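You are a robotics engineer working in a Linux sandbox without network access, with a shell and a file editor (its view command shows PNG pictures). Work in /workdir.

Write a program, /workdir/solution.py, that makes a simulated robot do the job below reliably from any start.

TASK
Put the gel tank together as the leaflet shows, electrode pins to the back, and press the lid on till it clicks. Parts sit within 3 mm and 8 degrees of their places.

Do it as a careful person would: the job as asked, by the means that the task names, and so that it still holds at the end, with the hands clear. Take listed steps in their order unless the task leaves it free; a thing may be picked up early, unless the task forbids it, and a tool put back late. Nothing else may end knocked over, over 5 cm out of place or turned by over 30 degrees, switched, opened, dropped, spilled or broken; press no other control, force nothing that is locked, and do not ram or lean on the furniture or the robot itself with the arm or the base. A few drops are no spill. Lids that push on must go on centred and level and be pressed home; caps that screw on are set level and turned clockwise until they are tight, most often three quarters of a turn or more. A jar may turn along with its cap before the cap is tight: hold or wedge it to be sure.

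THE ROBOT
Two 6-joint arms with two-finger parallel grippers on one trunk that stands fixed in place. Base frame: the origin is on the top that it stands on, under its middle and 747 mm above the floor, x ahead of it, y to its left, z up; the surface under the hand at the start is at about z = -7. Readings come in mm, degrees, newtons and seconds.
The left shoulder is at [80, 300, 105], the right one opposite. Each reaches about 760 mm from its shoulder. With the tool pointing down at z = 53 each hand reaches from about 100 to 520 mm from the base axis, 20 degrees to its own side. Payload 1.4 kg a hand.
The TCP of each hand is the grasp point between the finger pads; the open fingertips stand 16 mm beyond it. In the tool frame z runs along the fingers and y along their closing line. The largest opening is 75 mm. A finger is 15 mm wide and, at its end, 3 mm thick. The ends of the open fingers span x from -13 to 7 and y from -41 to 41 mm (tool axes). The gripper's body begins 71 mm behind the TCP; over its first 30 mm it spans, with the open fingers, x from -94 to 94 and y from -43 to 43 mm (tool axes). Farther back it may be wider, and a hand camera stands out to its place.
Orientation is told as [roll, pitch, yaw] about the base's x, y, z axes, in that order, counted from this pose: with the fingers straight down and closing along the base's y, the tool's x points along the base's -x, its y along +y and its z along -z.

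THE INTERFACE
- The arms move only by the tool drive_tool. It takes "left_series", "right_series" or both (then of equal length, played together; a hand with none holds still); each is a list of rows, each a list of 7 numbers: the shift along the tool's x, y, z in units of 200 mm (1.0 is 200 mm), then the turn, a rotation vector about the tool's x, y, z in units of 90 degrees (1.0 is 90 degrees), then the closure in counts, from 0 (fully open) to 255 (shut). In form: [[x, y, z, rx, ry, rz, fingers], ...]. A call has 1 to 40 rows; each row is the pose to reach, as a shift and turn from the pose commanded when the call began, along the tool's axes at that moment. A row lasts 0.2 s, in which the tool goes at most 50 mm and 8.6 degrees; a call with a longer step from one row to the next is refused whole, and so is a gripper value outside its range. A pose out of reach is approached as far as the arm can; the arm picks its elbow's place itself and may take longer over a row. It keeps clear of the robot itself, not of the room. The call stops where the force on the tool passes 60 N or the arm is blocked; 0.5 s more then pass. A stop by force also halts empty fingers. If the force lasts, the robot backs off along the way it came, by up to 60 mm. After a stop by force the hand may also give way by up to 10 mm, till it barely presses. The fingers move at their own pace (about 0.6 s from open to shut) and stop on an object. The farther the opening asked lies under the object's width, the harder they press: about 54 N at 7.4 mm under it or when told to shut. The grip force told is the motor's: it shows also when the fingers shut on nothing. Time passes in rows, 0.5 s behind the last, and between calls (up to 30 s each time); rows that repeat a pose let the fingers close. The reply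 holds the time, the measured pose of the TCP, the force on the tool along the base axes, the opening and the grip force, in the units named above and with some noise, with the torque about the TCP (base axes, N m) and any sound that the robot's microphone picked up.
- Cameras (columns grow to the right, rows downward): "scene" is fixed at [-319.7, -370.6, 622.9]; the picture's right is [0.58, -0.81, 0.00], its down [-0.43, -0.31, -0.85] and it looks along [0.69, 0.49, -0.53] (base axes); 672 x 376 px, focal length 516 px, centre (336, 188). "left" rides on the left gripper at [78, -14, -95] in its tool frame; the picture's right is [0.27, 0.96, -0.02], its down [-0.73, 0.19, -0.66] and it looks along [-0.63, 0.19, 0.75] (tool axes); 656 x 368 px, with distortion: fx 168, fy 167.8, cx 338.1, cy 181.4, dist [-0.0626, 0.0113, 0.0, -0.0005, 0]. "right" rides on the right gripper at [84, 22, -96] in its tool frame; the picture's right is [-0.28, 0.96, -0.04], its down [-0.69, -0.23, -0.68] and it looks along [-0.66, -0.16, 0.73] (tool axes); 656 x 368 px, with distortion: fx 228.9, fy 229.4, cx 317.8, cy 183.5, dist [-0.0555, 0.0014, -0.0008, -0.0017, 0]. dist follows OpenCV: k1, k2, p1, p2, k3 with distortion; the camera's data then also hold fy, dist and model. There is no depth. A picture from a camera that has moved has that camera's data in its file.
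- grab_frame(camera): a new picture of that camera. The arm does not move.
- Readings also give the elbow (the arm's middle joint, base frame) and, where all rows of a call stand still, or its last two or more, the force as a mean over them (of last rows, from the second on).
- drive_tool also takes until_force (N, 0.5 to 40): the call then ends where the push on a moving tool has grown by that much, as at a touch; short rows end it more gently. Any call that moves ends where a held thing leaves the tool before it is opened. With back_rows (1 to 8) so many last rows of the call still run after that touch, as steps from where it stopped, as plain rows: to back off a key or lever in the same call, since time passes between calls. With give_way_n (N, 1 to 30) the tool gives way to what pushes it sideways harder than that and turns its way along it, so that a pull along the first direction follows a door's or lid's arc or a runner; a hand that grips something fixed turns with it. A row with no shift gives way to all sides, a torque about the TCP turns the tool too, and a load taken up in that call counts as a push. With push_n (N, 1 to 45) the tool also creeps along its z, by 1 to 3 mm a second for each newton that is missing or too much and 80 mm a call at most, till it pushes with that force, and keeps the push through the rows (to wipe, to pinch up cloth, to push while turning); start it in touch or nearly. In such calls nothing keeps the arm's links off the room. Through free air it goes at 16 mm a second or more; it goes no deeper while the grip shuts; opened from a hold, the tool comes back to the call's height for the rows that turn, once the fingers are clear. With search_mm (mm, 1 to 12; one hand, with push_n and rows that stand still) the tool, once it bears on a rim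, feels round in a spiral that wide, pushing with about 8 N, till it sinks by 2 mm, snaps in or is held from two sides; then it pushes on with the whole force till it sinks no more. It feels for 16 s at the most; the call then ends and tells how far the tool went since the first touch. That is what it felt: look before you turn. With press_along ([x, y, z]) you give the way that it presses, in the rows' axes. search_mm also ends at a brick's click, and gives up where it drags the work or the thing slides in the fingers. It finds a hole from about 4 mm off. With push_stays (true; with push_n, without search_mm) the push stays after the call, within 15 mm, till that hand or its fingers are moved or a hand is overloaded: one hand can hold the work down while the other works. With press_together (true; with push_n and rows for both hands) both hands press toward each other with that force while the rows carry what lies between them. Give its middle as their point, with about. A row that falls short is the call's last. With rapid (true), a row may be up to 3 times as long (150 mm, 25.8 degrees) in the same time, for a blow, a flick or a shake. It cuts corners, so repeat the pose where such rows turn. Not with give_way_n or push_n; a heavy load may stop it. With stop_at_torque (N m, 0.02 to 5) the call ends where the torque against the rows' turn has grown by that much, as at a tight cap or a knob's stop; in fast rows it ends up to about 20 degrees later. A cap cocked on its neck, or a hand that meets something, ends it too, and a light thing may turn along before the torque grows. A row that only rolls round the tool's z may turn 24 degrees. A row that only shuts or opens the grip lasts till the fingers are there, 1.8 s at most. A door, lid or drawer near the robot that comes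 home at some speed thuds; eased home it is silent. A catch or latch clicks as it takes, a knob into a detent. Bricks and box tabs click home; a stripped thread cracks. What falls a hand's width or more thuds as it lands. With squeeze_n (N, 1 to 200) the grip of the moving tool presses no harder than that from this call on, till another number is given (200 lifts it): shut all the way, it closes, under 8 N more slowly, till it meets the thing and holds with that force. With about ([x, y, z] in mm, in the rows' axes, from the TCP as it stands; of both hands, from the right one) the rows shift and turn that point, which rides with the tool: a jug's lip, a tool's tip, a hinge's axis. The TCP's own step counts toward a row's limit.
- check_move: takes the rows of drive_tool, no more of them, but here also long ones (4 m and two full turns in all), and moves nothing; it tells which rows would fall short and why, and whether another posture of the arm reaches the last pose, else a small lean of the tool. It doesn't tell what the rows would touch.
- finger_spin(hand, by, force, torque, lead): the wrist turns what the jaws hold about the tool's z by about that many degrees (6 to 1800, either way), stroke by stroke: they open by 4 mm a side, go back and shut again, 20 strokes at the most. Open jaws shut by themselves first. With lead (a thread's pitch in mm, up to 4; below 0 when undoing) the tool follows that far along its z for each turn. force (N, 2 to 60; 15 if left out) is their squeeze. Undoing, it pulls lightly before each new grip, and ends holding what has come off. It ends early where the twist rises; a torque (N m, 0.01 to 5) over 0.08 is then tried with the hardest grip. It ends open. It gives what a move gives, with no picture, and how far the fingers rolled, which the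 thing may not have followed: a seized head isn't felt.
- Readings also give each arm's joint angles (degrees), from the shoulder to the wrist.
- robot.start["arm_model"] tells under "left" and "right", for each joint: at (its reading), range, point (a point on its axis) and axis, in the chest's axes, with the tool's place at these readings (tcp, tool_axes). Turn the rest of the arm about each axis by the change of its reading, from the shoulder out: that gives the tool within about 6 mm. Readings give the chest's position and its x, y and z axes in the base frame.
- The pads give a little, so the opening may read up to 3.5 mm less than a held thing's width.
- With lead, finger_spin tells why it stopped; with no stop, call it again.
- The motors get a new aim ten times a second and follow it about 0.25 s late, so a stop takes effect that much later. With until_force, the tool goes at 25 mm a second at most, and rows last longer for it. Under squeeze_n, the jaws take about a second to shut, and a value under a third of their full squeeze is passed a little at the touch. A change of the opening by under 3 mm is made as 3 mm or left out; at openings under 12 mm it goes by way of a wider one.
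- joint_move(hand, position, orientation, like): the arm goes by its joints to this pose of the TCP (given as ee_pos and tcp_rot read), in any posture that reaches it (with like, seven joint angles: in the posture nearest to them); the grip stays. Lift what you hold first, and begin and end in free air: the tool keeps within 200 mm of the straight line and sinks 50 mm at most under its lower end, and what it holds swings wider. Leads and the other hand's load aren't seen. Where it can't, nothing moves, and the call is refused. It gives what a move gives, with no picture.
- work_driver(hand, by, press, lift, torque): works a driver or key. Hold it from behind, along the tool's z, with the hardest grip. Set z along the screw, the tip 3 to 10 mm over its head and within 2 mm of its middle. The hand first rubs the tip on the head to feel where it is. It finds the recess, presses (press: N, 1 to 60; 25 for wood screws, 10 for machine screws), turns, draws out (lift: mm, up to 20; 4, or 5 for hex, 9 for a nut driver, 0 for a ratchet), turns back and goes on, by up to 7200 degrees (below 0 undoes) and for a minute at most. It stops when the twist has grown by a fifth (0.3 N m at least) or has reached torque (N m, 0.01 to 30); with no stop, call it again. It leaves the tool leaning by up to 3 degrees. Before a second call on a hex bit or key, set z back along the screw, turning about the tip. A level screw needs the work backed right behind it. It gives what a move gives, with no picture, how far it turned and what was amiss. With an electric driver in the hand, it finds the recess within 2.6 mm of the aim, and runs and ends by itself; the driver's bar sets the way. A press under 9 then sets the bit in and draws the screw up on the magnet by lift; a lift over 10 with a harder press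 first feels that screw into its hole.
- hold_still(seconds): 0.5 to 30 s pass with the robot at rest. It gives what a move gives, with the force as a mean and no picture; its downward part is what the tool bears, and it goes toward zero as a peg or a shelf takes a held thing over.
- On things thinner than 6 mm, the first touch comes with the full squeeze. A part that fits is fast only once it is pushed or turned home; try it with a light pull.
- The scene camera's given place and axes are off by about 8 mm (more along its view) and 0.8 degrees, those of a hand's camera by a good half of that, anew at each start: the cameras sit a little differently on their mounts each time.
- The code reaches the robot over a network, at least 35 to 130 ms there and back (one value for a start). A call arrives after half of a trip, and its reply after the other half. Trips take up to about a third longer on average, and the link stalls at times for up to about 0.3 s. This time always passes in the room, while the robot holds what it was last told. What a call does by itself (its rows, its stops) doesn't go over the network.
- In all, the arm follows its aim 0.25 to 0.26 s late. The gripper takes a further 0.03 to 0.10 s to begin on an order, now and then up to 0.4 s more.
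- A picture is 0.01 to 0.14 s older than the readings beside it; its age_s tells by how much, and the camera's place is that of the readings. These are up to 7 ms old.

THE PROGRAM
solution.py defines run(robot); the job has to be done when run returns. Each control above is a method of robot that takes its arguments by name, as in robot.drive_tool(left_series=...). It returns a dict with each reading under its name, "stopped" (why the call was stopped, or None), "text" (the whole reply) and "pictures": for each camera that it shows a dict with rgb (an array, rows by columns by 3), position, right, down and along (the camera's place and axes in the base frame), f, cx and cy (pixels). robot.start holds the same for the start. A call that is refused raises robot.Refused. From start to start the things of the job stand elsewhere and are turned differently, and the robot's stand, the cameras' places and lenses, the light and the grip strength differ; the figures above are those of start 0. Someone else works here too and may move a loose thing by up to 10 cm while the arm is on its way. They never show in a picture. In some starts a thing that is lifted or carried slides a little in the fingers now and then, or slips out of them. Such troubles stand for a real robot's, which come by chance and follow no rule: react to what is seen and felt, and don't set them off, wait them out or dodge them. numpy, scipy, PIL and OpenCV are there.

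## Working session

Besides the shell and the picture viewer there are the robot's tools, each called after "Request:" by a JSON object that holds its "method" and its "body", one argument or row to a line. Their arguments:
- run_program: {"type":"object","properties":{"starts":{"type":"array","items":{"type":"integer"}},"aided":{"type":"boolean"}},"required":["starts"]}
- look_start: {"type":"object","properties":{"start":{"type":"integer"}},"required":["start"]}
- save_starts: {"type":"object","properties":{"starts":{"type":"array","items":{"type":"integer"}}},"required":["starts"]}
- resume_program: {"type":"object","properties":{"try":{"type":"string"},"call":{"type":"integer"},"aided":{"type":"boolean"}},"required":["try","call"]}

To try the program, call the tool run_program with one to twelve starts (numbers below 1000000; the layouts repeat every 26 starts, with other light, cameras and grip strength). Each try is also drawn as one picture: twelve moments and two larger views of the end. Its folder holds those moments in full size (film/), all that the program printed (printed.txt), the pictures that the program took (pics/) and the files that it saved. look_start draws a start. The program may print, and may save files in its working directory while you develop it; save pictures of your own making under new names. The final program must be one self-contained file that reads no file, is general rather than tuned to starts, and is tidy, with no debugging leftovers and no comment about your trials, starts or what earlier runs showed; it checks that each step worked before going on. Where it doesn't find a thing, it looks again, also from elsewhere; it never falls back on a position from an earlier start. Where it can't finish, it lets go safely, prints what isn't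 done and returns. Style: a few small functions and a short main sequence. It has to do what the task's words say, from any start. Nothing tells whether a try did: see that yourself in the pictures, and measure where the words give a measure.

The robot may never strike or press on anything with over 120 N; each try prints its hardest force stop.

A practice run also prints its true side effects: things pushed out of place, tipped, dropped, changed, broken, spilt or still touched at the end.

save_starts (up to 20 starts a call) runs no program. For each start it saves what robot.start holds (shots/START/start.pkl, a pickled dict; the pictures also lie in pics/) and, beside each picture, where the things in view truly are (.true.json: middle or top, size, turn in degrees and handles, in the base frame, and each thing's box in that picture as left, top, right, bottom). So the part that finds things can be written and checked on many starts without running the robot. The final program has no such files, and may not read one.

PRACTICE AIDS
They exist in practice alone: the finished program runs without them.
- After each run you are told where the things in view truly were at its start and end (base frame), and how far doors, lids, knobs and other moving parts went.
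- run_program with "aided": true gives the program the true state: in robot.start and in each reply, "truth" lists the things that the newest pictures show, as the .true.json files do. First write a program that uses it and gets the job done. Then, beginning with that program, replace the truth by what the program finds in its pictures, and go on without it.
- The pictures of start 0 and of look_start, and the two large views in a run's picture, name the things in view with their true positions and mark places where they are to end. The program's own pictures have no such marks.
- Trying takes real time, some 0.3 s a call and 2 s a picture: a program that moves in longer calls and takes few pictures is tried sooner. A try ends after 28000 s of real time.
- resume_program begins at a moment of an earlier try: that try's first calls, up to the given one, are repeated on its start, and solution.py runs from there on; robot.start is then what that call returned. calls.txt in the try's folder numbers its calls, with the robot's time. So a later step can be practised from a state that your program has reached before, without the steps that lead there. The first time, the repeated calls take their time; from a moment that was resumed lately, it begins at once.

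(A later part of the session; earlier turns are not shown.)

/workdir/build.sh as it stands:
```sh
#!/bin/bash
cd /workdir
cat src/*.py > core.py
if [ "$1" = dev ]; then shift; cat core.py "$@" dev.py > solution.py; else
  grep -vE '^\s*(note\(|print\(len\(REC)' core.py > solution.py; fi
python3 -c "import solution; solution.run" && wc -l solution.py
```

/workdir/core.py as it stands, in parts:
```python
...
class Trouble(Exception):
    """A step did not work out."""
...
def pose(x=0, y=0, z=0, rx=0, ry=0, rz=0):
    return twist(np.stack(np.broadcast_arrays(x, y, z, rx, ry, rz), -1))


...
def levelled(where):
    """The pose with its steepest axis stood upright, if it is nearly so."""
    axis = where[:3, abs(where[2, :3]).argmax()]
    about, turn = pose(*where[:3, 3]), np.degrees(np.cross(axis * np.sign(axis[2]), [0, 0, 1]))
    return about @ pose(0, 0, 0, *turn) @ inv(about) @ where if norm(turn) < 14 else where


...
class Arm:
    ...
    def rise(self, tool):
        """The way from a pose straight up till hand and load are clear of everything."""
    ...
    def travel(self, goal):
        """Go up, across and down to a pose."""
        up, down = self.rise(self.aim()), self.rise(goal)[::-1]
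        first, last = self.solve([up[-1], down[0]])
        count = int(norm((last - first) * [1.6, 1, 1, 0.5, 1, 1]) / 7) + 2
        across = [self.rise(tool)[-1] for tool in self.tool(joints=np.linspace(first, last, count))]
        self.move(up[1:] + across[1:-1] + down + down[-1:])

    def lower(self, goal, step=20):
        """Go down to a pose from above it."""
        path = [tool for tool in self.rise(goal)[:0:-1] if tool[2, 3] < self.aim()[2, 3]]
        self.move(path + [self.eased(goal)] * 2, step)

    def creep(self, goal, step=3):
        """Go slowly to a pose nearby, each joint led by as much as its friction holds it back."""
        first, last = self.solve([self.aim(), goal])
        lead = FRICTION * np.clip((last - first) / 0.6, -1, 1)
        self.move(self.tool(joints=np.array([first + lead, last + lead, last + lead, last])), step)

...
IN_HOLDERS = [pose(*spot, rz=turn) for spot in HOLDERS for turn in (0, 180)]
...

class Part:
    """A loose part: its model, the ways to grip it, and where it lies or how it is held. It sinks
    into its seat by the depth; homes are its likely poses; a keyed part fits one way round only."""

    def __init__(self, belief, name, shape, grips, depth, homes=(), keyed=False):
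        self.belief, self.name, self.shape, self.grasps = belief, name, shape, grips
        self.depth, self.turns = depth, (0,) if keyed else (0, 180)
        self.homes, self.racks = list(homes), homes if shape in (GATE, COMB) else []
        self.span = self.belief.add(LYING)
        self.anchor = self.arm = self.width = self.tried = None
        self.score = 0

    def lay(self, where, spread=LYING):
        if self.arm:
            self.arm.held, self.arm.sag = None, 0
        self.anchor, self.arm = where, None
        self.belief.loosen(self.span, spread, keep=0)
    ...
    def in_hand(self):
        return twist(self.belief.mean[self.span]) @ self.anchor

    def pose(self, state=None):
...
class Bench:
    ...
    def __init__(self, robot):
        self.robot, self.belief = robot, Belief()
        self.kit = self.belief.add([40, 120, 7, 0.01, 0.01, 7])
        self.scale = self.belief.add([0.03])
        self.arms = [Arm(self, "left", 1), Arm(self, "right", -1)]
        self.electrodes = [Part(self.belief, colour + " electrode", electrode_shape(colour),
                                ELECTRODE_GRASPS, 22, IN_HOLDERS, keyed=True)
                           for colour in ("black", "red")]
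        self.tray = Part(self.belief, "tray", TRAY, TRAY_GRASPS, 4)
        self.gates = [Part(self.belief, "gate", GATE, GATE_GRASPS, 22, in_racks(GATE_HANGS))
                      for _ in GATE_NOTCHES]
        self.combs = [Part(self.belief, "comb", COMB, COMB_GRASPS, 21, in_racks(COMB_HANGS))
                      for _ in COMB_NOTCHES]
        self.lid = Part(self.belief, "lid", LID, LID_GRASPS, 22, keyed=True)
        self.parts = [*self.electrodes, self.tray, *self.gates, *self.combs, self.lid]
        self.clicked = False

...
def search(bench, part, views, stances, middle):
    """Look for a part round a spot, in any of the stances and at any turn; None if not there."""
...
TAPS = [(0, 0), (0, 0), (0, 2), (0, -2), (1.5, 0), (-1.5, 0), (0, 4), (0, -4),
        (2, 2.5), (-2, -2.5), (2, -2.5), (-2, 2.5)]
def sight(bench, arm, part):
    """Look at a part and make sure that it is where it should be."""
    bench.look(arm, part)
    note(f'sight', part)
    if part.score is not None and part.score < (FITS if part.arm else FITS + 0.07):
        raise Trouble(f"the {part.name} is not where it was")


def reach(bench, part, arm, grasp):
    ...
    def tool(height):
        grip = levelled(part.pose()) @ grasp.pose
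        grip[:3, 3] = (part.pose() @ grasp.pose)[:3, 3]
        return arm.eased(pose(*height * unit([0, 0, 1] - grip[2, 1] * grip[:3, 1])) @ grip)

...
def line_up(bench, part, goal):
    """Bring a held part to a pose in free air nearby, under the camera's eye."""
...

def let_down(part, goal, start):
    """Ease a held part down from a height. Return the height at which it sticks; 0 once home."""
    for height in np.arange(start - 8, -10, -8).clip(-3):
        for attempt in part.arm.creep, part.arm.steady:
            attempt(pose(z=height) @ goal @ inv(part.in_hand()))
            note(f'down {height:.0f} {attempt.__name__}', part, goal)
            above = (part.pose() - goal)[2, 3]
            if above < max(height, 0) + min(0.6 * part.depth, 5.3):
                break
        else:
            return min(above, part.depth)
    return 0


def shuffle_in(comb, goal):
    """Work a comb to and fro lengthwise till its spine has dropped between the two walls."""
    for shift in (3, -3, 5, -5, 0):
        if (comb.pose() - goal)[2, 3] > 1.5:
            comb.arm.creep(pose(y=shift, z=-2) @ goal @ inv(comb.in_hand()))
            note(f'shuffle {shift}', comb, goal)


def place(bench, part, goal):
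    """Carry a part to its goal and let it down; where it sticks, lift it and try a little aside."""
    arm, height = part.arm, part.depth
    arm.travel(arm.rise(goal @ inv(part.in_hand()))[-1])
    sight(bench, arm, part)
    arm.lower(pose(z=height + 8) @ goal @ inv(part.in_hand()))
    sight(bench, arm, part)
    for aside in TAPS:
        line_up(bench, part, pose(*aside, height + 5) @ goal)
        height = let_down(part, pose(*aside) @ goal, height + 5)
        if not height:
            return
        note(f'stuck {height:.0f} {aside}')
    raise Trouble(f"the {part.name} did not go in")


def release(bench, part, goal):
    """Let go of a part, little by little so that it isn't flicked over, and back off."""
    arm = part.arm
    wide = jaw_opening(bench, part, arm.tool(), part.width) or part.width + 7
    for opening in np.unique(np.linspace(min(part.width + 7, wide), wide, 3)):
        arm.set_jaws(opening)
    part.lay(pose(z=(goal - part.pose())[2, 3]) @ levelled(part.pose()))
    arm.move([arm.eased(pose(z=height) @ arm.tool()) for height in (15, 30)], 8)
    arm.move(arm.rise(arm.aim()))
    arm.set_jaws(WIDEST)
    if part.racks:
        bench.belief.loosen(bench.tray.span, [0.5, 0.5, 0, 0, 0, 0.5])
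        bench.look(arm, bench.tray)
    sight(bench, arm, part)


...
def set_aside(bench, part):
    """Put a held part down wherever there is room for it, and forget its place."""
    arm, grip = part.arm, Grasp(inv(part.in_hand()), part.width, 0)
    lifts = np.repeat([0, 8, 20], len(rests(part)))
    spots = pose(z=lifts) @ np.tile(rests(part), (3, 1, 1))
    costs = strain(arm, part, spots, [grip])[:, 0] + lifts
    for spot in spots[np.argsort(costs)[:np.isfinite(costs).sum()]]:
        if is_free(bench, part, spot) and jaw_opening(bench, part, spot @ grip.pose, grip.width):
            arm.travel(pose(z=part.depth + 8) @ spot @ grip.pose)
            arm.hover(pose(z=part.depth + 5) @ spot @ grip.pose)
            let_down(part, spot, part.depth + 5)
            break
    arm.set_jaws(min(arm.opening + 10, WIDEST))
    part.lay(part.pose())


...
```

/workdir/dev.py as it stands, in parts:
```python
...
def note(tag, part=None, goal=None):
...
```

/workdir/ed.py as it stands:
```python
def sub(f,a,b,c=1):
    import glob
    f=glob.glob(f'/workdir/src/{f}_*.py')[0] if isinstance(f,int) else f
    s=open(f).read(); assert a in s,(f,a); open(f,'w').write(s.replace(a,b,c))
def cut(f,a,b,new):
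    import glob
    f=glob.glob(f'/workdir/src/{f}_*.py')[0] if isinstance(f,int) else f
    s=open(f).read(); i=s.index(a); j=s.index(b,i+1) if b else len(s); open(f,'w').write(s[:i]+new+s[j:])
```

```bash
cd /workdir && python3 - <<'E'
from ed import *
cut(7,'def let_down','def shuffle_in','''def let_down(part, goal):
    """Ease a held part down from just over its goal. Tell whether it gets there or sticks."""
    for height in np.arange(part.depth - 3, -10, -8).clip(-3):
        for attempt in part.arm.creep, part.arm.steady:
            attempt(pose(z=height) @ goal @ inv(part.in_hand()))
            note(f'down {height:.0f} {attempt.__name__}', part, goal)
            if (part.pose() - goal)[2, 3] < max(height + 5.3, part.drop):
                break
        else:
            return False
    return True


''')
cut(7,'def place','def release','''def place(bench, part, goal):
    """Carry a part to its goal and let it down; where it sticks, lift it and try a little aside."""
    arm = part.arm
    arm.travel(arm.rise(goal @ inv(part.in_hand()))[-1])
    sight(bench, arm, part)
    arm.lower(pose(z=part.depth + 8) @ goal @ inv(part.in_hand()))
    sight(bench, arm, part)
    for aside in TAPS:
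        above = pose(*aside, part.depth + 5) @ goal
        line_up(bench, part, above)
        if let_down(part, pose(*aside) @ goal):
            return
        note(f'stuck {aside}')
        arm.creep(above @ inv(part.in_hand()), 6)
    raise Trouble(f"the {part.name} did not go in")


''')
sub(7,'let_down(part, spot, part.depth + 5)','let_down(part, spot)')
cut(4,'class Part:','        self.homes, self.racks','''class Part:
    """A loose part: its model, the ways to grip it, and where it lies or how it is held. It sinks
    into its seat by the depth, and finds its own way over the last bit, the drop. Homes are its
    likely poses; a keyed part fits one way round only."""

    def __init__(self, belief, name, shape, grips, depth, drop, homes=(), keyed=False):
        self.belief, self.name, self.shape, self.grasps = belief, name, shape, grips
        self.depth, self.drop, self.turns = depth, drop, (0,) if keyed else (0, 180)
''')
sub(4,'ELECTRODE_GRASPS, 22, IN_HOLDERS','ELECTRODE_GRASPS, 22, 10, IN_HOLDERS')
sub(4,'TRAY_GRASPS, 4)','TRAY_GRASPS, 4, 2.4)')
sub(4,'GATE_GRASPS, 22, in_racks','GATE_GRASPS, 22, 5.3, in_racks')
sub(4,'COMB_GRASPS, 21, in_racks','COMB_GRASPS, 21, 5.3, in_racks')
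sub(4,'LID_GRASPS, 22, keyed','LID_GRASPS, 22, 6.5, keyed')
E
./build.sh dev
```

```text
1537 solution.py
```

Request:
{"method": "run_program", "body": {
  "starts": [190,172,207,155],
  "aided": true
}}

```text
start 190: the program ran to its end; ended at 811 s after 466 calls; force stops 0; side effects: none; picture: runs/038_start190/film.png
truly, at the start (base frame, mm): black electrode middle [416.0, -259.0, 43.0], turned 83.0 degrees; red electrode middle [292.0, 88.0, 43.0], turned 72.0 degrees; gel casting tray middle [538.0, 234.0, 20.0], turned -150.0 degrees; casting gate middle [279.0, -244.0, 27.0], turned 83.0 degrees; yellow gel comb middle [358.0, 192.0, 28.0], turned -97.0 degrees; green gel comb middle [354.0, 160.0, 28.0], turned -97.0 degrees; orange gel comb middle [361.0, 223.0, 28.0], turned 83.0 degrees; gel tank lid middle [327.0, -344.0, 23.0], turned 174.0 degrees; teal lab t-shirt middle [485.0, 413.0, 43.0], its own corners (two of the hem, then the upper outer ends) [[482.0, 319.0, 3.0], [467.0, 426.0, 1.0], [604.0, 318.0, 11.0], [418.0, 352.0, 1.0]], the middle of its top edge [529.0, 519.0, 4.0], 12% lying open; gel tank middle [357.0, -67.0, 40.0], turned -97.0 degrees; gel tank kit board middle [357.0, -67.0, 16.0], turned -97.0 degrees; gel tank leaflet middle [625.0, -102.0, 132.0], turned -98.0 degrees
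truly, at the end (base frame, mm): black electrode middle [367.0, 20.0, 51.0], turned -97.0 degrees; red electrode middle [347.0, -154.0, 51.0], turned -96.0 degrees; gel casting tray middle [357.0, -68.0, 44.0], turned 84.0 degrees; casting gate middle [362.0, -18.0, 52.0], turned 84.0 degrees; casting gate middle [351.0, -117.0, 52.0], turned 83.0 degrees; yellow gel comb middle [359.0, -43.0, 53.0], turned -96.0 degrees; green gel comb middle [357.0, -68.0, 53.0], turned -96.0 degrees; orange gel comb middle [354.0, -92.0, 53.0], turned 84.0 degrees; gel tank lid middle [357.0, -67.0, 82.0], turned -97.0 degrees; teal lab t-shirt middle [485.0, 413.0, 43.0], its own corners (two of the hem, then the upper outer ends) [[482.0, 319.0, 3.0], [467.0, 426.0, 1.0], [604.0, 318.0, 11.0], [418.0, 352.0, 1.0]], the middle of its top edge [529.0, 519.0, 4.0], 12% lying open; gel tank middle [357.0, -67.0, 40.0], turned -97.0 degrees; gel tank kit board middle [357.0, -68.0, 16.0], turned -97.0 degrees
The tank is together and the lid has clicked.
real 943 cpu 99

start 172: the program ran to its end; ended at 1293 s after 720 calls; force stops 0; side effects: none; picture: runs/038_start172/film.png
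truly, at the start (base frame, mm): black electrode middle [283.0, 118.0, 35.0], turned -91.0 degrees; red electrode middle [432.0, -189.0, 35.0], turned -83.0 degrees; gel casting tray middle [494.0, 282.0, 9.0], turned 179.0 degrees; casting gate middle [299.0, -190.0, 19.0], turned 89.0 degrees; casting gate middle [293.0, -241.0, 15.0], turned 87.0 degrees; yellow gel comb middle [335.0, 174.0, 20.0], turned 89.0 degrees; green gel comb middle [336.0, 235.0, 20.0], turned 89.0 degrees; orange gel comb middle [336.0, 205.0, 20.0], turned 89.0 degrees; gel tank lid middle [361.0, -312.0, 15.0], turned 176.0 degrees; teal lab t-shirt middle [441.0, 445.0, 36.0], its own corners (two of the hem, then the upper outer ends) [[447.0, 351.0, -4.0], [422.0, 456.0, -6.0], [568.0, 361.0, 4.0], [380.0, 377.0, -7.0]], the middle of its top edge [475.0, 554.0, -3.0], 12% lying open; gel tank middle [358.0, -45.0, 31.0], turned -91.0 degrees; gel tank kit board middle [358.0, -45.0, 8.0], turned -91.0 degrees; gel tank leaflet middle [621.0, -44.0, 125.0], turned -92.0 degrees
truly, at the end (base frame, mm): black electrode middle [361.0, 39.0, 42.0], turned -91.0 degrees; red electrode middle [357.0, -130.0, 42.0], turned -91.0 degrees; gel casting tray middle [358.0, -46.0, 36.0], turned 89.0 degrees; casting gate middle [357.0, -94.0, 43.0], turned 89.0 degrees; casting gate middle [359.0, 2.0, 43.0], turned 89.0 degrees; yellow gel comb middle [359.0, -22.0, 44.0], turned 89.0 degrees; green gel comb middle [358.0, -46.0, 44.0], turned 89.0 degrees; orange gel comb middle [357.0, -70.0, 44.0], turned 89.0 degrees; gel tank lid middle [358.0, -45.0, 72.0], turned -91.0 degrees; teal lab t-shirt middle [441.0, 445.0, 36.0], its own corners (two of the hem, then the upper outer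 ends) [[447.0, 351.0, -4.0], [422.0, 456.0, -6.0], [568.0, 361.0, 4.0], [380.0, 377.0, -7.0]], the middle of its top edge [475.0, 554.0, -3.0], 12% lying open; gel tank middle [358.0, -45.0, 31.0], turned -91.0 degrees; gel tank kit board middle [358.0, -45.0, 8.0], turned -91.0 degrees
Trying again: the tray did not go in.
Trying again: the tray did not go in.
The tank is together and the lid has clicked.
real 1695 cpu 125

start 207: the program ran to its end; ended at 902 s after 532 calls; force stops 0; side effects: none; picture: runs/038_start207/film.png
truly, at the start (base frame, mm): black electrode middle [458.0, -162.0, 37.0], turned 95.0 degrees; red electrode middle [289.0, 155.0, 37.0], turned 87.0 degrees; gel casting tray middle [451.0, 302.0, 13.0], turned 116.0 degrees; casting gate middle [305.0, -112.0, 17.0], turned 78.0 degrees; casting gate middle [325.0, -164.0, 21.0], turned 92.0 degrees; yellow gel comb middle [335.0, 277.0, 22.0], turned 92.0 degrees; green gel comb middle [333.0, 308.0, 22.0], turned 92.0 degrees; orange gel comb middle [336.0, 245.0, 22.0], turned 92.0 degrees; gel tank lid middle [372.0, -264.0, 17.0], turned -178.0 degrees; teal lab t-shirt middle [425.0, 516.0, 37.0], its own corners (two of the hem, then the upper outer ends) [[437.0, 423.0, -3.0], [406.0, 526.0, -5.0], [557.0, 442.0, 5.0], [369.0, 445.0, -6.0]], the middle of its top edge [452.0, 628.0, -2.0], 12% lying open; gel tank middle [374.0, 22.0, 33.0], turned -88.0 degrees; gel tank kit board middle [374.0, 22.0, 9.0], turned -88.0 degrees; gel tank leaflet middle [644.0, 34.0, 126.0], turned -88.0 degrees
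truly, at the end (base frame, mm): black electrode middle [371.0, 109.0, 45.0], turned -88.0 degrees; red electrode middle [378.0, -65.0, 45.0], turned -88.0 degrees; gel casting tray middle [374.0, 22.0, 38.0], turned 93.0 degrees; casting gate middle [372.0, 71.0, 46.0], turned 93.0 degrees; casting gate middle [377.0, -28.0, 46.0], turned 93.0 degrees; yellow gel comb middle [373.0, 46.0, 46.0], turned 93.0 degrees; green gel comb middle [374.0, 22.0, 46.0], turned 93.0 degrees; orange gel comb middle [375.0, -3.0, 46.0], turned 93.0 degrees; gel tank lid middle [374.0, 22.0, 76.0], turned -88.0 degrees; teal lab t-shirt middle [425.0, 516.0, 37.0], its own corners (two of the hem, then the upper outer ends) [[437.0, 423.0, -3.0], [406.0, 526.0, -5.0], [557.0, 442.0, 5.0], [369.0, 445.0, -6.0]], the middle of its top edge [452.0, 628.0, -2.0], 12% lying open; gel tank middle [374.0, 22.0, 33.0], turned -88.0 degrees; gel tank kit board middle [374.0, 22.0, 9.0], turned -88.0 degrees
The tank is together and the lid has clicked.
real 1041 cpu 105

start 155: the program ran to its end; ended at 873 s after 534 calls; force stops 0; side effects: none; picture: runs/038_start155/film.png
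truly, at the start (base frame, mm): black electrode middle [458.0, -162.0, 37.0], turned 95.0 degrees; red electrode middle [289.0, 155.0, 37.0], turned 87.0 degrees; gel casting tray middle [451.0, 302.0, 13.0], turned 116.0 degrees; casting gate middle [305.0, -112.0, 17.0], turned 78.0 degrees; casting gate middle [325.0, -164.0, 21.0], turned 92.0 degrees; yellow gel comb middle [335.0, 277.0, 22.0], turned 92.0 degrees; green gel comb middle [333.0, 308.0, 22.0], turned 92.0 degrees; orange gel comb middle [336.0, 245.0, 22.0], turned 92.0 degrees; gel tank lid middle [372.0, -264.0, 17.0], turned -178.0 degrees; teal lab t-shirt middle [425.0, 516.0, 37.0], its own corners (two of the hem, then the upper outer ends) [[437.0, 423.0, -3.0], [406.0, 526.0, -5.0], [557.0, 442.0, 5.0], [369.0, 445.0, -6.0]], the middle of its top edge [452.0, 628.0, -2.0], 12% lying open; gel tank middle [374.0, 22.0, 33.0], turned -88.0 degrees; gel tank kit board middle [374.0, 22.0, 9.0], turned -88.0 degrees; gel tank leaflet middle [644.0, 34.0, 126.0], turned -88.0 degrees
truly, at the end (base frame, mm): black electrode middle [371.0, 109.0, 45.0], turned -88.0 degrees; red electrode middle [379.0, -66.0, 45.0], turned -88.0 degrees; gel casting tray middle [374.0, 21.0, 38.0], turned 92.0 degrees; casting gate middle [373.0, 71.0, 46.0], turned 92.0 degrees; casting gate middle [377.0, -28.0, 46.0], turned 93.0 degrees; yellow gel comb middle [374.0, 46.0, 46.0], turned 93.0 degrees; green gel comb middle [374.0, 21.0, 46.0], turned 93.0 degrees; orange gel comb middle [375.0, -4.0, 46.0], turned 93.0 degrees; gel tank lid middle [375.0, 22.0, 76.0], turned -88.0 degrees; teal lab t-shirt middle [425.0, 516.0, 37.0], its own corners (two of the hem, then the upper outer ends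) [[437.0, 423.0, -3.0], [406.0, 526.0, -5.0], [557.0, 442.0, 5.0], [369.0, 445.0, -6.0]], the middle of its top edge [452.0, 628.0, -2.0], 12% lying open; gel tank middle [375.0, 22.0, 33.0], turned -88.0 degrees; gel tank kit board middle [374.0, 22.0, 9.0], turned -88.0 degrees
The tank is together and the lid has clicked.
real 1009 cpu 99
```

```bash
cd /workdir && awk '/plan.* tray/{f=1} /placed tray/{f=0} f' runs/038_start172/notes.txt | sed -E 's/ +/ /g; s/\[ /[/g; s/array//g; s/ tray//' | cut -c1-150 | head -48; echo ...; grep -E "plan.* tray|TROUBLE|placed tray|refound" runs/038_start172/notes.txt | cut -c1-170
```

```text
145 plan [('left', 56, 10, ([0.0, 0.0]))] sc 0 at [-355.3 139.3 -2.0 -7.6 -7.8 89.6] op 75.0 F [0.6 -0.4 -0.8]
147 sight sc 0.69 at [-354.3 139.8 -2.1 -7.8 -8.3 89.6] op 75.0 F [-3.3 -0.8 -1.3]
151 sight sc 0.66 at [-354.2 139.7 -2.0 -8.1 -8.4 89.5] op 70.0 F [-3.1 0.1 -0.8]
153 pregrip [0.1 0.7 2.6 0.1 0.1 -0.2]
154 sight sc 0.73 at [-354.7 139.7 -2.1 -8.2 -8.5 89.5] op 70.0 F [-3.0 -0.1 -0.5]
156 shifted 5 0.45 0.70 sc 0.73 at [-359.2 139.7 -2.4 0.1 -0.2 89.7] op 53.8 F [-1.5 -0.1 -0.2] hand [0.0 0.0 0.0 0.0 0.0 0.0]
156 sight sc 0.7 at [-357.5 139.8 -2.6 -7.4 -7.7 89.3] op 53.8 F [-1.5 -0.1 -0.2] hand [-0.0 2.1 0.5 9.4 0.0 -1.5]
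159 sight sc 0.7 at [-356.9 141.0 102.1 -7.7 -8.0 89.4] op 53.8 F [-4.6 -0.2 -2.3] hand [-0.0 2.1 0.4 9.8 0.1 -1.5]
161 sight sc 0.71 at [-4.0 -4.0 92.8 -0.8 0.4 0.5] op 53.8 F [0.0 0.5 -0.9] hand [0.0 2.0 0.3 9.8 0.1 -1.5]
163 sight sc 0.7 at [-0.7 -1.0 34.9 -0.1 -0.0 0.2] op 53.8 F [0.8 -1.2 0.9] hand [0.0 2.0 0.2 9.8 0.2 -1.5]
165 sight sc 0.71 at [0.5 -1.2 33.7 -0.2 0.2 -0.2] op 53.8 F [2.0 -2.2 0.0] hand [0.0 2.0 0.3 9.7 0.2 -1.5]
167 sight sc 0.72 at [-1.2 1.1 32.3 -0.2 0.1 0.2] op 53.5 F [0.7 -2.0 -1.0] hand [0.1 2.0 0.3 9.7 0.2 -1.5]
169 sight sc 0.71 at [0.1 -0.1 32.8 -0.0 0.1 -0.0] op 53.5 F [0.0 -0.9 0.0] hand [0.1 2.0 0.3 9.7 0.2 -1.5]
170 down 1 creep sc 0.71 at [-0.3 -0.1 5.6 0.3 -0.1 0.0] op 53.5 F [2.6 -2.1 2.4] hand [0.1 2.0 0.3 9.7 0.2 -1.5]
171 down -3 creep sc 0.71 at [-1.0 0.8 5.6 0.3 -0.1 0.1] op 53.5 F [0.5 -1.7 3.9] hand [0.1 2.0 0.3 9.7 0.2 -1.5]
172 down -3 steady sc 0.71 at [-0.2 0.2 5.7 0.5 -0.3 0.0] op 53.5 F [0.6 -1.4 2.6] hand [0.1 2.0 0.3 9.7 0.2 -1.5]
172 stuck (0, 0)
175 sight sc 0.71 at [-1.1 0.3 34.3 0.1 -0.0 0.1] op 53.5 F [0.3 -0.3 -1.4] hand [0.0 2.0 0.3 9.6 0.3 -1.5]
177 sight sc 0.7 at [1.2 -0.0 36.0 0.1 -0.0 0.0] op 53.5 F [0.5 0.7 -1.2] hand [0.0 2.0 0.4 9.6 0.3 -1.5]
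179 sight sc 0.7 at [-0.2 -1.1 35.0 0.1 0.2 -0.1] op 53.5 F [4.4 -6.0 1.3] hand [0.0 2.0 0.4 9.5 0.4 -1.5]
181 sight sc 0.7 at [-0.7 -0.5 35.3 -0.1 0.1 0.2] op 53.5 F [-0.6 1.2 -0.6] hand [0.0 1.9 0.5 9.5 0.4 -1.5]
182 down 1 creep sc 0.7 at [1.2 -1.7 5.4 -0.0 -0.1 -0.1] op 53.5 F [4.2 -4.9 1.7] hand [0.0 1.9 0.5 9.5 0.4 -1.5]
183 down -3 creep sc 0.7 at [0.1 -0.7 5.2 0.2 -0.2 0.1] op 53.5 F [3.3 -2.7 2.5] hand [0.0 1.9 0.5 9.5 0.4 -1.5]
184 down -3 steady sc 0.7 at [0.3 -0.5 5.2 0.4 -0.3 0.1] op 53.2 F [-0.4 0.5 2.5] hand [0.0 1.9 0.5 9.5 0.4 -1.5]
184 stuck (0, 0)
187 sight sc 0.68 at [0.6 2.5 37.3 0.1 -0.1 0.1] op 53.2 F [-1.6 1.6 -1.6] hand [0.0 1.9 0.5 9.4 0.5 -1.5]
189 sight sc 0.68 at [-0.8 2.3 35.4 0.1 -0.0 -0.1] op 53.2 F [-2.1 4.0 -2.5] hand [0.0 1.9 0.5 9.4 0.5 -1.5]
191 sight sc 0.68 at [-0.9 1.7 34.0 -0.0 0.2 0.1] op 53.2 F [-2.2 2.7 -1.2] hand [0.0 1.9 0.5 9.3 0.5 -1.5]
193 sight sc 0.66 at [1.1 1.4 34.1 0.0 -0.1 -0.0] op 53.2 F [-0.2 0.6 0.5] hand [0.0 1.9 0.6 9.2 0.6 -1.5]
194 down 1 creep sc 0.66 at [3.0 1.3 6.3 0.4 -0.7 -0.1] op 53.2 F [-1.5 0.4 0.7] hand [0.0 1.9 0.6 9.2 0.6 -1.5]
195 down -3 creep sc 0.66 at [3.5 1.0 6.0 0.5 -0.7 -0.0] op 53.2 F [2.8 -3.8 3.3] hand [0.0 1.9 0.6 9.2 0.6 -1.5]
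196 down -3 steady sc 0.66 at [3.7 2.0 5.9 1.0 -0.9 0.0] op 53.0 F [0.0 0.9 2.1] hand [0.0 1.9 0.6 9.2 0.6 -1.5]
196 stuck (0, 2)
199 sight sc 0.65 at [0.0 -1.3 36.1 0.3 -0.1 0.0] op 53.0 F [-0.8 0.7 -0.8] hand [0.1 1.8 0.6 9.2 0.6 -1.5]
200 down 1 creep sc 0.65 at [0.1 -0.4 5.2 0.3 0.1 -0.1] op 53.0 F [-1.3 2.2 0.2] hand [0.1 1.8 0.6 9.2 0.6 -1.5]
201 down -3 creep sc 0.65 at [0.3 -0.3 5.3 0.3 0.1 -0.1] op 53.0 F [-2.0 2.4 0.1] hand [0.1 1.8 0.6 9.2 0.6 -1.5]
202 down -3 steady sc 0.65 at [0.2 0.2 5.3 0.6 -0.3 -0.0] op 53.0 F [0.0 0.5 1.7] hand [0.1 1.8 0.6 9.2 0.6 -1.5]
202 stuck (0, -2)
205 sight sc 0.64 at [0.7 -1.3 33.9 -0.3 0.2 0.0] op 53.0 F [3.4 -4.4 1.1] hand [0.1 1.8 0.6 9.1 0.6 -1.5]
207 sight sc 0.64 at [2.6 -0.3 36.1 0.1 -0.0 -0.0] op 53.0 F [-0.6 1.0 -1.0] hand [0.1 1.8 0.7 9.1 0.6 -1.5]
209 sight sc 0.64 at [0.3 0.5 32.9 -0.0 0.2 0.1] op 53.0 F [1.5 -1.4 -0.5] hand [0.1 1.8 0.7 9.0 0.6 -1.5]
211 sight sc 0.63 at [2.0 -0.5 37.3 0.2 -0.2 -0.1] op 53.0 F [-2.2 2.4 -1.6] hand [0.1 1.8 0.7 8.9 0.7 -1.5]
212 down 1 creep sc 0.63 at [1.1 0.3 6.6 0.3 -0.4 -0.1] op 53.0 F [-1.8 3.0 -2.0] hand [0.1 1.8 0.7 8.9 0.7 -1.5]
213 down 1 steady sc 0.63 at [3.6 0.6 5.9 0.2 -1.0 0.1] op 53.0 F [0.1 1.3 1.8] hand [0.1 1.8 0.7 8.9 0.7 -1.5]
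214 down -3 creep sc 0.63 at [2.7 1.0 5.7 0.4 -1.2 0.2] op 53.0 F [-2.8 4.5 1.5] hand [0.1 1.8 0.7 8.9 0.7 -1.5]
215 down -3 steady sc 0.63 at [3.3 1.8 5.8 0.6 -1.1 0.2] op 53.0 F [-1.1 1.0 1.0] hand [0.1 1.8 0.7 8.9 0.7 -1.5]
215 stuck (1.5, 0)
218 sight sc 0.6 at [-1.3 -0.3 33.7 -0.0 -0.2 0.0] op 52.8 F [1.5 -2.4 0.4] hand [0.2 1.7 0.7 8.9 0.6 -1.5]
...
145 plan [('left', 56, 10, array([0.0, 0.0]))] tray sc 0 at [-355.3  139.3   -2.0   -7.6   -7.8   89.6] op 75.0 F [ 0.6 -0.4 -0.8]
273 TROUBLE the tray did not go in tray sc 0.54 at [-2.8  3.0 34.3  0.5  0.2  0.1] op 52.2 F [ 2.4 -3.2  1.3] hand [ 0.3  1.5  0.9  8.0  0.5 -1.3]
373 TROUBLE the tray did not go in tray sc 0.52 at [-2.7  2.2 34.0  0.3  0.2  0.1] op 51.8 F [ 1.0 -2.6  0.6] hand [ 0.5  1.0  0.8  6.8  0.3 -0.9]
395 refound tray sc 0.52 at [ -88.6 -109.4   -0.0    0.0    0.8 -179.6] op 74.8 F [-1.4  1.7 -2.0]
395 plan [('left', 56, 10, array([0.0, 0.0]))] tray sc 0.52 at [ -88.6 -109.4   -0.0    0.0    0.8 -179.6] op 74.8 F [-1.4  1.7 -2.0]
439 placed tray sc 0.76 at [-0.1 -0.4  0.1 -0.8 -0.2 -0.1] op 74.5 F [-0.1  0.1  0.4]
```

```bash
cd /workdir; ls keep; for k in keep/src0*; do echo $k $(grep -c "grip = levelled" $k/7_act.py); done; grep -h -E "^ *[0-9]+ plan" runs/03[5-8]_*/notes.txt | python3 -c "
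import sys,re,numpy as np
from scipy.spatial.transform import Rotation as R
from collections import defaultdict
d=defaultdict(list)
for l in sys.stdin:
    m=re.search(r\"\('(\w+)', (\d+).*\] (\D+) sc .* at \[(.*?)\]\",l)
    v=np.array(m[4].split(),float); t=np.degrees(np.arccos(R.from_rotvec(v[3:],degrees=True).as_matrix()[2,2]))
    d[m[3].split()[-1],m[2]].append(round(t))
for k in sorted(d): print(k,sorted(d[k]))
"
```

```text
solution020.py
solution023.py
solution032.py
src016
src017
src019
src020
src023
src031
src032
src037
keep/src016 1
keep/src017 1
keep/src019 1
keep/src020 1
keep/src023 1
keep/src031 1
keep/src032 1
keep/src037 1
('comb', '6') [0, 0, 0, 0, 0, 0, 0, 0, 0, 0, 0, 0, 0, 0, 0, 0, 0, 0, 1, 1, 1, 1, 1, 1, 1, 1, 1, 1, 1, 1, 1, 1, 1, 1, 1, 1, 1, 1, 1, 1, 1, 1, 1, 1, 1, 2, 2, 2, 5]
('electrode', '11') [0, 0, 0, 0, 0, 0, 0, 0, 0, 0, 0, 0, 0, 0, 0, 0, 0, 0, 0, 0, 0, 0, 1, 1, 1, 1, 1, 1, 1, 1, 1, 1]
('electrode', '56') [0, 0, 0, 0, 0, 0, 0, 0, 1, 1, 1, 1]
('gate', '6') [0, 0, 0, 0, 0, 0, 0, 0, 1, 1, 1, 1, 1, 1, 1, 1, 1, 1, 1, 1, 1, 1, 1, 1, 1, 1, 2, 2, 2, 2, 2, 3, 3]
('gate', '64') [0, 1, 1]
('lid', '14') [8]
('lid', '55') [0, 0, 1, 1, 1, 1, 1, 1, 1, 1, 1, 1, 1, 1, 2, 2, 2, 2, 2, 2, 2, 2, 2, 2, 2, 2, 2, 2, 5, 5, 8]
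('tray', '56') [0, 0, 0, 0, 0, 0, 0, 1, 1, 1, 1, 1, 1, 1, 1, 1, 1, 1, 10, 10]
```

```bash
cd /workdir && python3 - <<'E'
from ed import *
sub(7,'''        grip = levelled(part.pose()) @ grasp.pose
        grip[:3, 3] = (part.pose() @ grasp.pose)[:3, 3]
''','''        grip = part.pose() @ grasp.pose
''')
E
./build.sh dev
```

```text
1536 solution.py
```

Request:
{"method": "run_program", "body": {
  "starts": [172,168,167,16]
}}

```text
start 172: the program ran to its end; ended at 789 s after 466 calls; force stops 0; side effects: none; picture: runs/039_start172/film.png
truly, at the start (base frame, mm): black electrode middle [283.0, 118.0, 35.0], turned -91.0 degrees; red electrode middle [432.0, -189.0, 35.0], turned -83.0 degrees; gel casting tray middle [494.0, 282.0, 9.0], turned 179.0 degrees; casting gate middle [299.0, -190.0, 19.0], turned 89.0 degrees; casting gate middle [293.0, -241.0, 15.0], turned 87.0 degrees; yellow gel comb middle [335.0, 174.0, 20.0], turned 89.0 degrees; green gel comb middle [336.0, 235.0, 20.0], turned 89.0 degrees; orange gel comb middle [336.0, 205.0, 20.0], turned 89.0 degrees; gel tank lid middle [361.0, -312.0, 15.0], turned 176.0 degrees; teal lab t-shirt middle [441.0, 445.0, 36.0], its own corners (two of the hem, then the upper outer ends) [[447.0, 351.0, -4.0], [422.0, 456.0, -6.0], [568.0, 361.0, 4.0], [380.0, 377.0, -7.0]], the middle of its top edge [475.0, 554.0, -3.0], 12% lying open; gel tank middle [358.0, -45.0, 31.0], turned -91.0 degrees; gel tank kit board middle [358.0, -45.0, 8.0], turned -91.0 degrees; gel tank leaflet middle [621.0, -44.0, 125.0], turned -92.0 degrees
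truly, at the end (base frame, mm): black electrode middle [359.0, 40.0, 42.0], turned -91.0 degrees; red electrode middle [356.0, -130.0, 42.0], turned -91.0 degrees; gel casting tray middle [358.0, -45.0, 36.0], turned 89.0 degrees; casting gate middle [357.0, -93.0, 43.0], turned 88.0 degrees; casting gate middle [359.0, 3.0, 43.0], turned 89.0 degrees; yellow gel comb middle [359.0, -21.0, 44.0], turned 89.0 degrees; green gel comb middle [358.0, -45.0, 44.0], turned 89.0 degrees; orange gel comb middle [357.0, -69.0, 44.0], turned 89.0 degrees; gel tank lid middle [358.0, -45.0, 72.0], turned -91.0 degrees; teal lab t-shirt middle [441.0, 445.0, 36.0], its own corners (two of the hem, then the upper outer ends) [[447.0, 351.0, -4.0], [422.0, 456.0, -6.0], [568.0, 361.0, 4.0], [380.0, 377.0, -7.0]], the middle of its top edge [475.0, 554.0, -3.0], 12% lying open; gel tank middle [358.0, -45.0, 31.0], turned -91.0 degrees; gel tank kit board middle [358.0, -45.0, 8.0], turned -91.0 degrees
The tank is together and the lid has clicked.
real 794 cpu 75

start 168: the program ran to its end; ended at 868 s after 518 calls; force stops 0; side effects: none; picture: runs/039_start168/film.png
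truly, at the start (base frame, mm): black electrode middle [426.0, -297.0, 43.0], turned 86.0 degrees; red electrode middle [283.0, 62.0, 43.0], turned 86.0 degrees; gel casting tray middle [504.0, 193.0, 18.0], turned -147.0 degrees; casting gate middle [284.0, -269.0, 26.0], turned 86.0 degrees; casting gate middle [281.0, -305.0, 26.0], turned 86.0 degrees; yellow gel comb middle [342.0, 119.0, 27.0], turned 86.0 degrees; green gel comb middle [344.0, 151.0, 27.0], turned 86.0 degrees; orange gel comb middle [347.0, 184.0, 27.0], turned 86.0 degrees; gel tank lid middle [321.0, -463.0, 20.0], turned 4.0 degrees; teal lab t-shirt middle [463.0, 367.0, 41.0], its own corners (two of the hem, then the upper outer ends) [[464.0, 273.0, 1.0], [445.0, 379.0, -1.0], [585.0, 278.0, 9.0], [398.0, 303.0, -2.0]], the middle of its top edge [503.0, 475.0, 1.0], 12% lying open; gel tank middle [355.0, -118.0, 39.0], turned -94.0 degrees; gel tank kit board middle [355.0, -118.0, 14.0], turned -94.0 degrees; gel tank leaflet middle [624.0, -138.0, 130.0], turned -94.0 degrees
truly, at the end (base frame, mm): black electrode middle [361.0, -27.0, 51.0], turned -94.0 degrees; red electrode middle [348.0, -208.0, 51.0], turned -94.0 degrees; gel casting tray middle [354.0, -118.0, 44.0], turned 86.0 degrees; casting gate middle [359.0, -66.0, 52.0], turned 86.0 degrees; casting gate middle [350.0, -169.0, 52.0], turned 85.0 degrees; yellow gel comb middle [356.0, -92.0, 52.0], turned 86.0 degrees; green gel comb middle [355.0, -118.0, 52.0], turned 86.0 degrees; orange gel comb middle [352.0, -144.0, 52.0], turned 86.0 degrees; gel tank lid middle [354.0, -118.0, 83.0], turned -94.0 degrees; teal lab t-shirt middle [463.0, 367.0, 41.0], its own corners (two of the hem, then the upper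 outer ends) [[464.0, 273.0, 1.0], [445.0, 379.0, -1.0], [585.0, 278.0, 9.0], [398.0, 303.0, -2.0]], the middle of its top edge [503.0, 475.0, 1.0], 12% lying open; gel tank middle [354.0, -118.0, 39.0], turned -94.0 degrees; gel tank kit board middle [355.0, -118.0, 14.0], turned -94.0 degrees
The tank is together and the lid has clicked.
real 895 cpu 75

start 167: the program ran to its end; ended at 817 s after 483 calls; force stops 0; side effects: none; picture: runs/039_start167/film.png
truly, at the start (base frame, mm): black electrode middle [260.0, 132.0, 38.0], turned -90.0 degrees; red electrode middle [421.0, -190.0, 38.0], turned 91.0 degrees; gel casting tray middle [455.0, 283.0, 15.0], turned -156.0 degrees; casting gate middle [298.0, -156.0, 19.0], turned -90.0 degrees; casting gate middle [287.0, -208.0, 23.0], turned 91.0 degrees; yellow gel comb middle [310.0, 220.0, 23.0], turned -89.0 degrees; green gel comb middle [310.0, 250.0, 23.0], turned -89.0 degrees; orange gel comb middle [311.0, 189.0, 23.0], turned -89.0 degrees; gel tank lid middle [398.0, -381.0, 16.0], turned -27.0 degrees; teal lab t-shirt middle [408.0, 464.0, 39.0], its own corners (two of the hem, then the upper outer ends) [[417.0, 370.0, -1.0], [389.0, 474.0, -3.0], [538.0, 384.0, 8.0], [349.0, 394.0, -3.0]], the middle of its top edge [439.0, 574.0, 0.0], 12% lying open; gel tank middle [340.0, -29.0, 35.0], turned -89.0 degrees; gel tank kit board middle [340.0, -29.0, 11.0], turned -89.0 degrees; gel tank leaflet middle [605.0, -41.0, 128.0], turned -88.0 degrees
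truly, at the end (base frame, mm): black electrode middle [340.0, 56.0, 46.0], turned -90.0 degrees; red electrode middle [342.0, -114.0, 46.0], turned -90.0 degrees; gel casting tray middle [340.0, -29.0, 39.0], turned 91.0 degrees; casting gate middle [340.0, 19.0, 47.0], turned -89.0 degrees; casting gate middle [341.0, -77.0, 47.0], turned 91.0 degrees; yellow gel comb middle [340.0, -5.0, 47.0], turned -89.0 degrees; green gel comb middle [340.0, -29.0, 47.0], turned -89.0 degrees; orange gel comb middle [341.0, -53.0, 47.0], turned -89.0 degrees; gel tank lid middle [341.0, -29.0, 76.0], turned -89.0 degrees; teal lab t-shirt middle [408.0, 464.0, 39.0], its own corners (two of the hem, then the upper outer ends) [[417.0, 370.0, -1.0], [389.0, 474.0, -3.0], [538.0, 384.0, 8.0], [349.0, 394.0, -3.0]], the middle of its top edge [439.0, 574.0, 0.0], 12% lying open; gel tank middle [341.0, -29.0, 35.0], turned -89.0 degrees; gel tank kit board middle [341.0, -29.0, 11.0], turned -89.0 degrees
The tank is together and the lid has clicked.
real 857 cpu 93

start 16: the program ran to its end; ended at 784 s after 467 calls; force stops 0; side effects: none; picture: runs/039_start16/film.png
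truly, at the start (base frame, mm): black electrode middle [283.0, 118.0, 35.0], turned -91.0 degrees; red electrode middle [432.0, -189.0, 35.0], turned -83.0 degrees; gel casting tray middle [494.0, 282.0, 9.0], turned 179.0 degrees; casting gate middle [299.0, -190.0, 19.0], turned 89.0 degrees; casting gate middle [293.0, -241.0, 15.0], turned 87.0 degrees; yellow gel comb middle [335.0, 174.0, 20.0], turned 89.0 degrees; green gel comb middle [336.0, 235.0, 20.0], turned 89.0 degrees; orange gel comb middle [336.0, 205.0, 20.0], turned 89.0 degrees; gel tank lid middle [361.0, -312.0, 15.0], turned 176.0 degrees; teal lab t-shirt middle [441.0, 445.0, 36.0], its own corners (two of the hem, then the upper outer ends) [[447.0, 351.0, -4.0], [422.0, 456.0, -6.0], [568.0, 361.0, 4.0], [380.0, 377.0, -7.0]], the middle of its top edge [475.0, 554.0, -3.0], 12% lying open; gel tank middle [358.0, -45.0, 31.0], turned -91.0 degrees; gel tank kit board middle [358.0, -45.0, 8.0], turned -91.0 degrees; gel tank leaflet middle [621.0, -44.0, 125.0], turned -92.0 degrees
truly, at the end (base frame, mm): black electrode middle [359.0, 39.0, 42.0], turned -91.0 degrees; red electrode middle [356.0, -130.0, 42.0], turned -91.0 degrees; gel casting tray middle [357.0, -45.0, 36.0], turned 89.0 degrees; casting gate middle [356.0, -94.0, 43.0], turned 89.0 degrees; casting gate middle [358.0, 3.0, 43.0], turned 89.0 degrees; yellow gel comb middle [358.0, -21.0, 44.0], turned 89.0 degrees; green gel comb middle [357.0, -45.0, 44.0], turned 89.0 degrees; orange gel comb middle [357.0, -69.0, 44.0], turned 89.0 degrees; gel tank lid middle [358.0, -45.0, 72.0], turned -91.0 degrees; teal lab t-shirt middle [441.0, 445.0, 36.0], its own corners (two of the hem, then the upper outer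 ends) [[447.0, 351.0, -4.0], [422.0, 456.0, -6.0], [568.0, 361.0, 4.0], [380.0, 377.0, -7.0]], the middle of its top edge [475.0, 554.0, -3.0], 12% lying open; gel tank middle [358.0, -45.0, 31.0], turned -91.0 degrees; gel tank kit board middle [358.0, -45.0, 8.0], turned -91.0 degrees
The tank is together and the lid has clicked.
real 800 cpu 76
```

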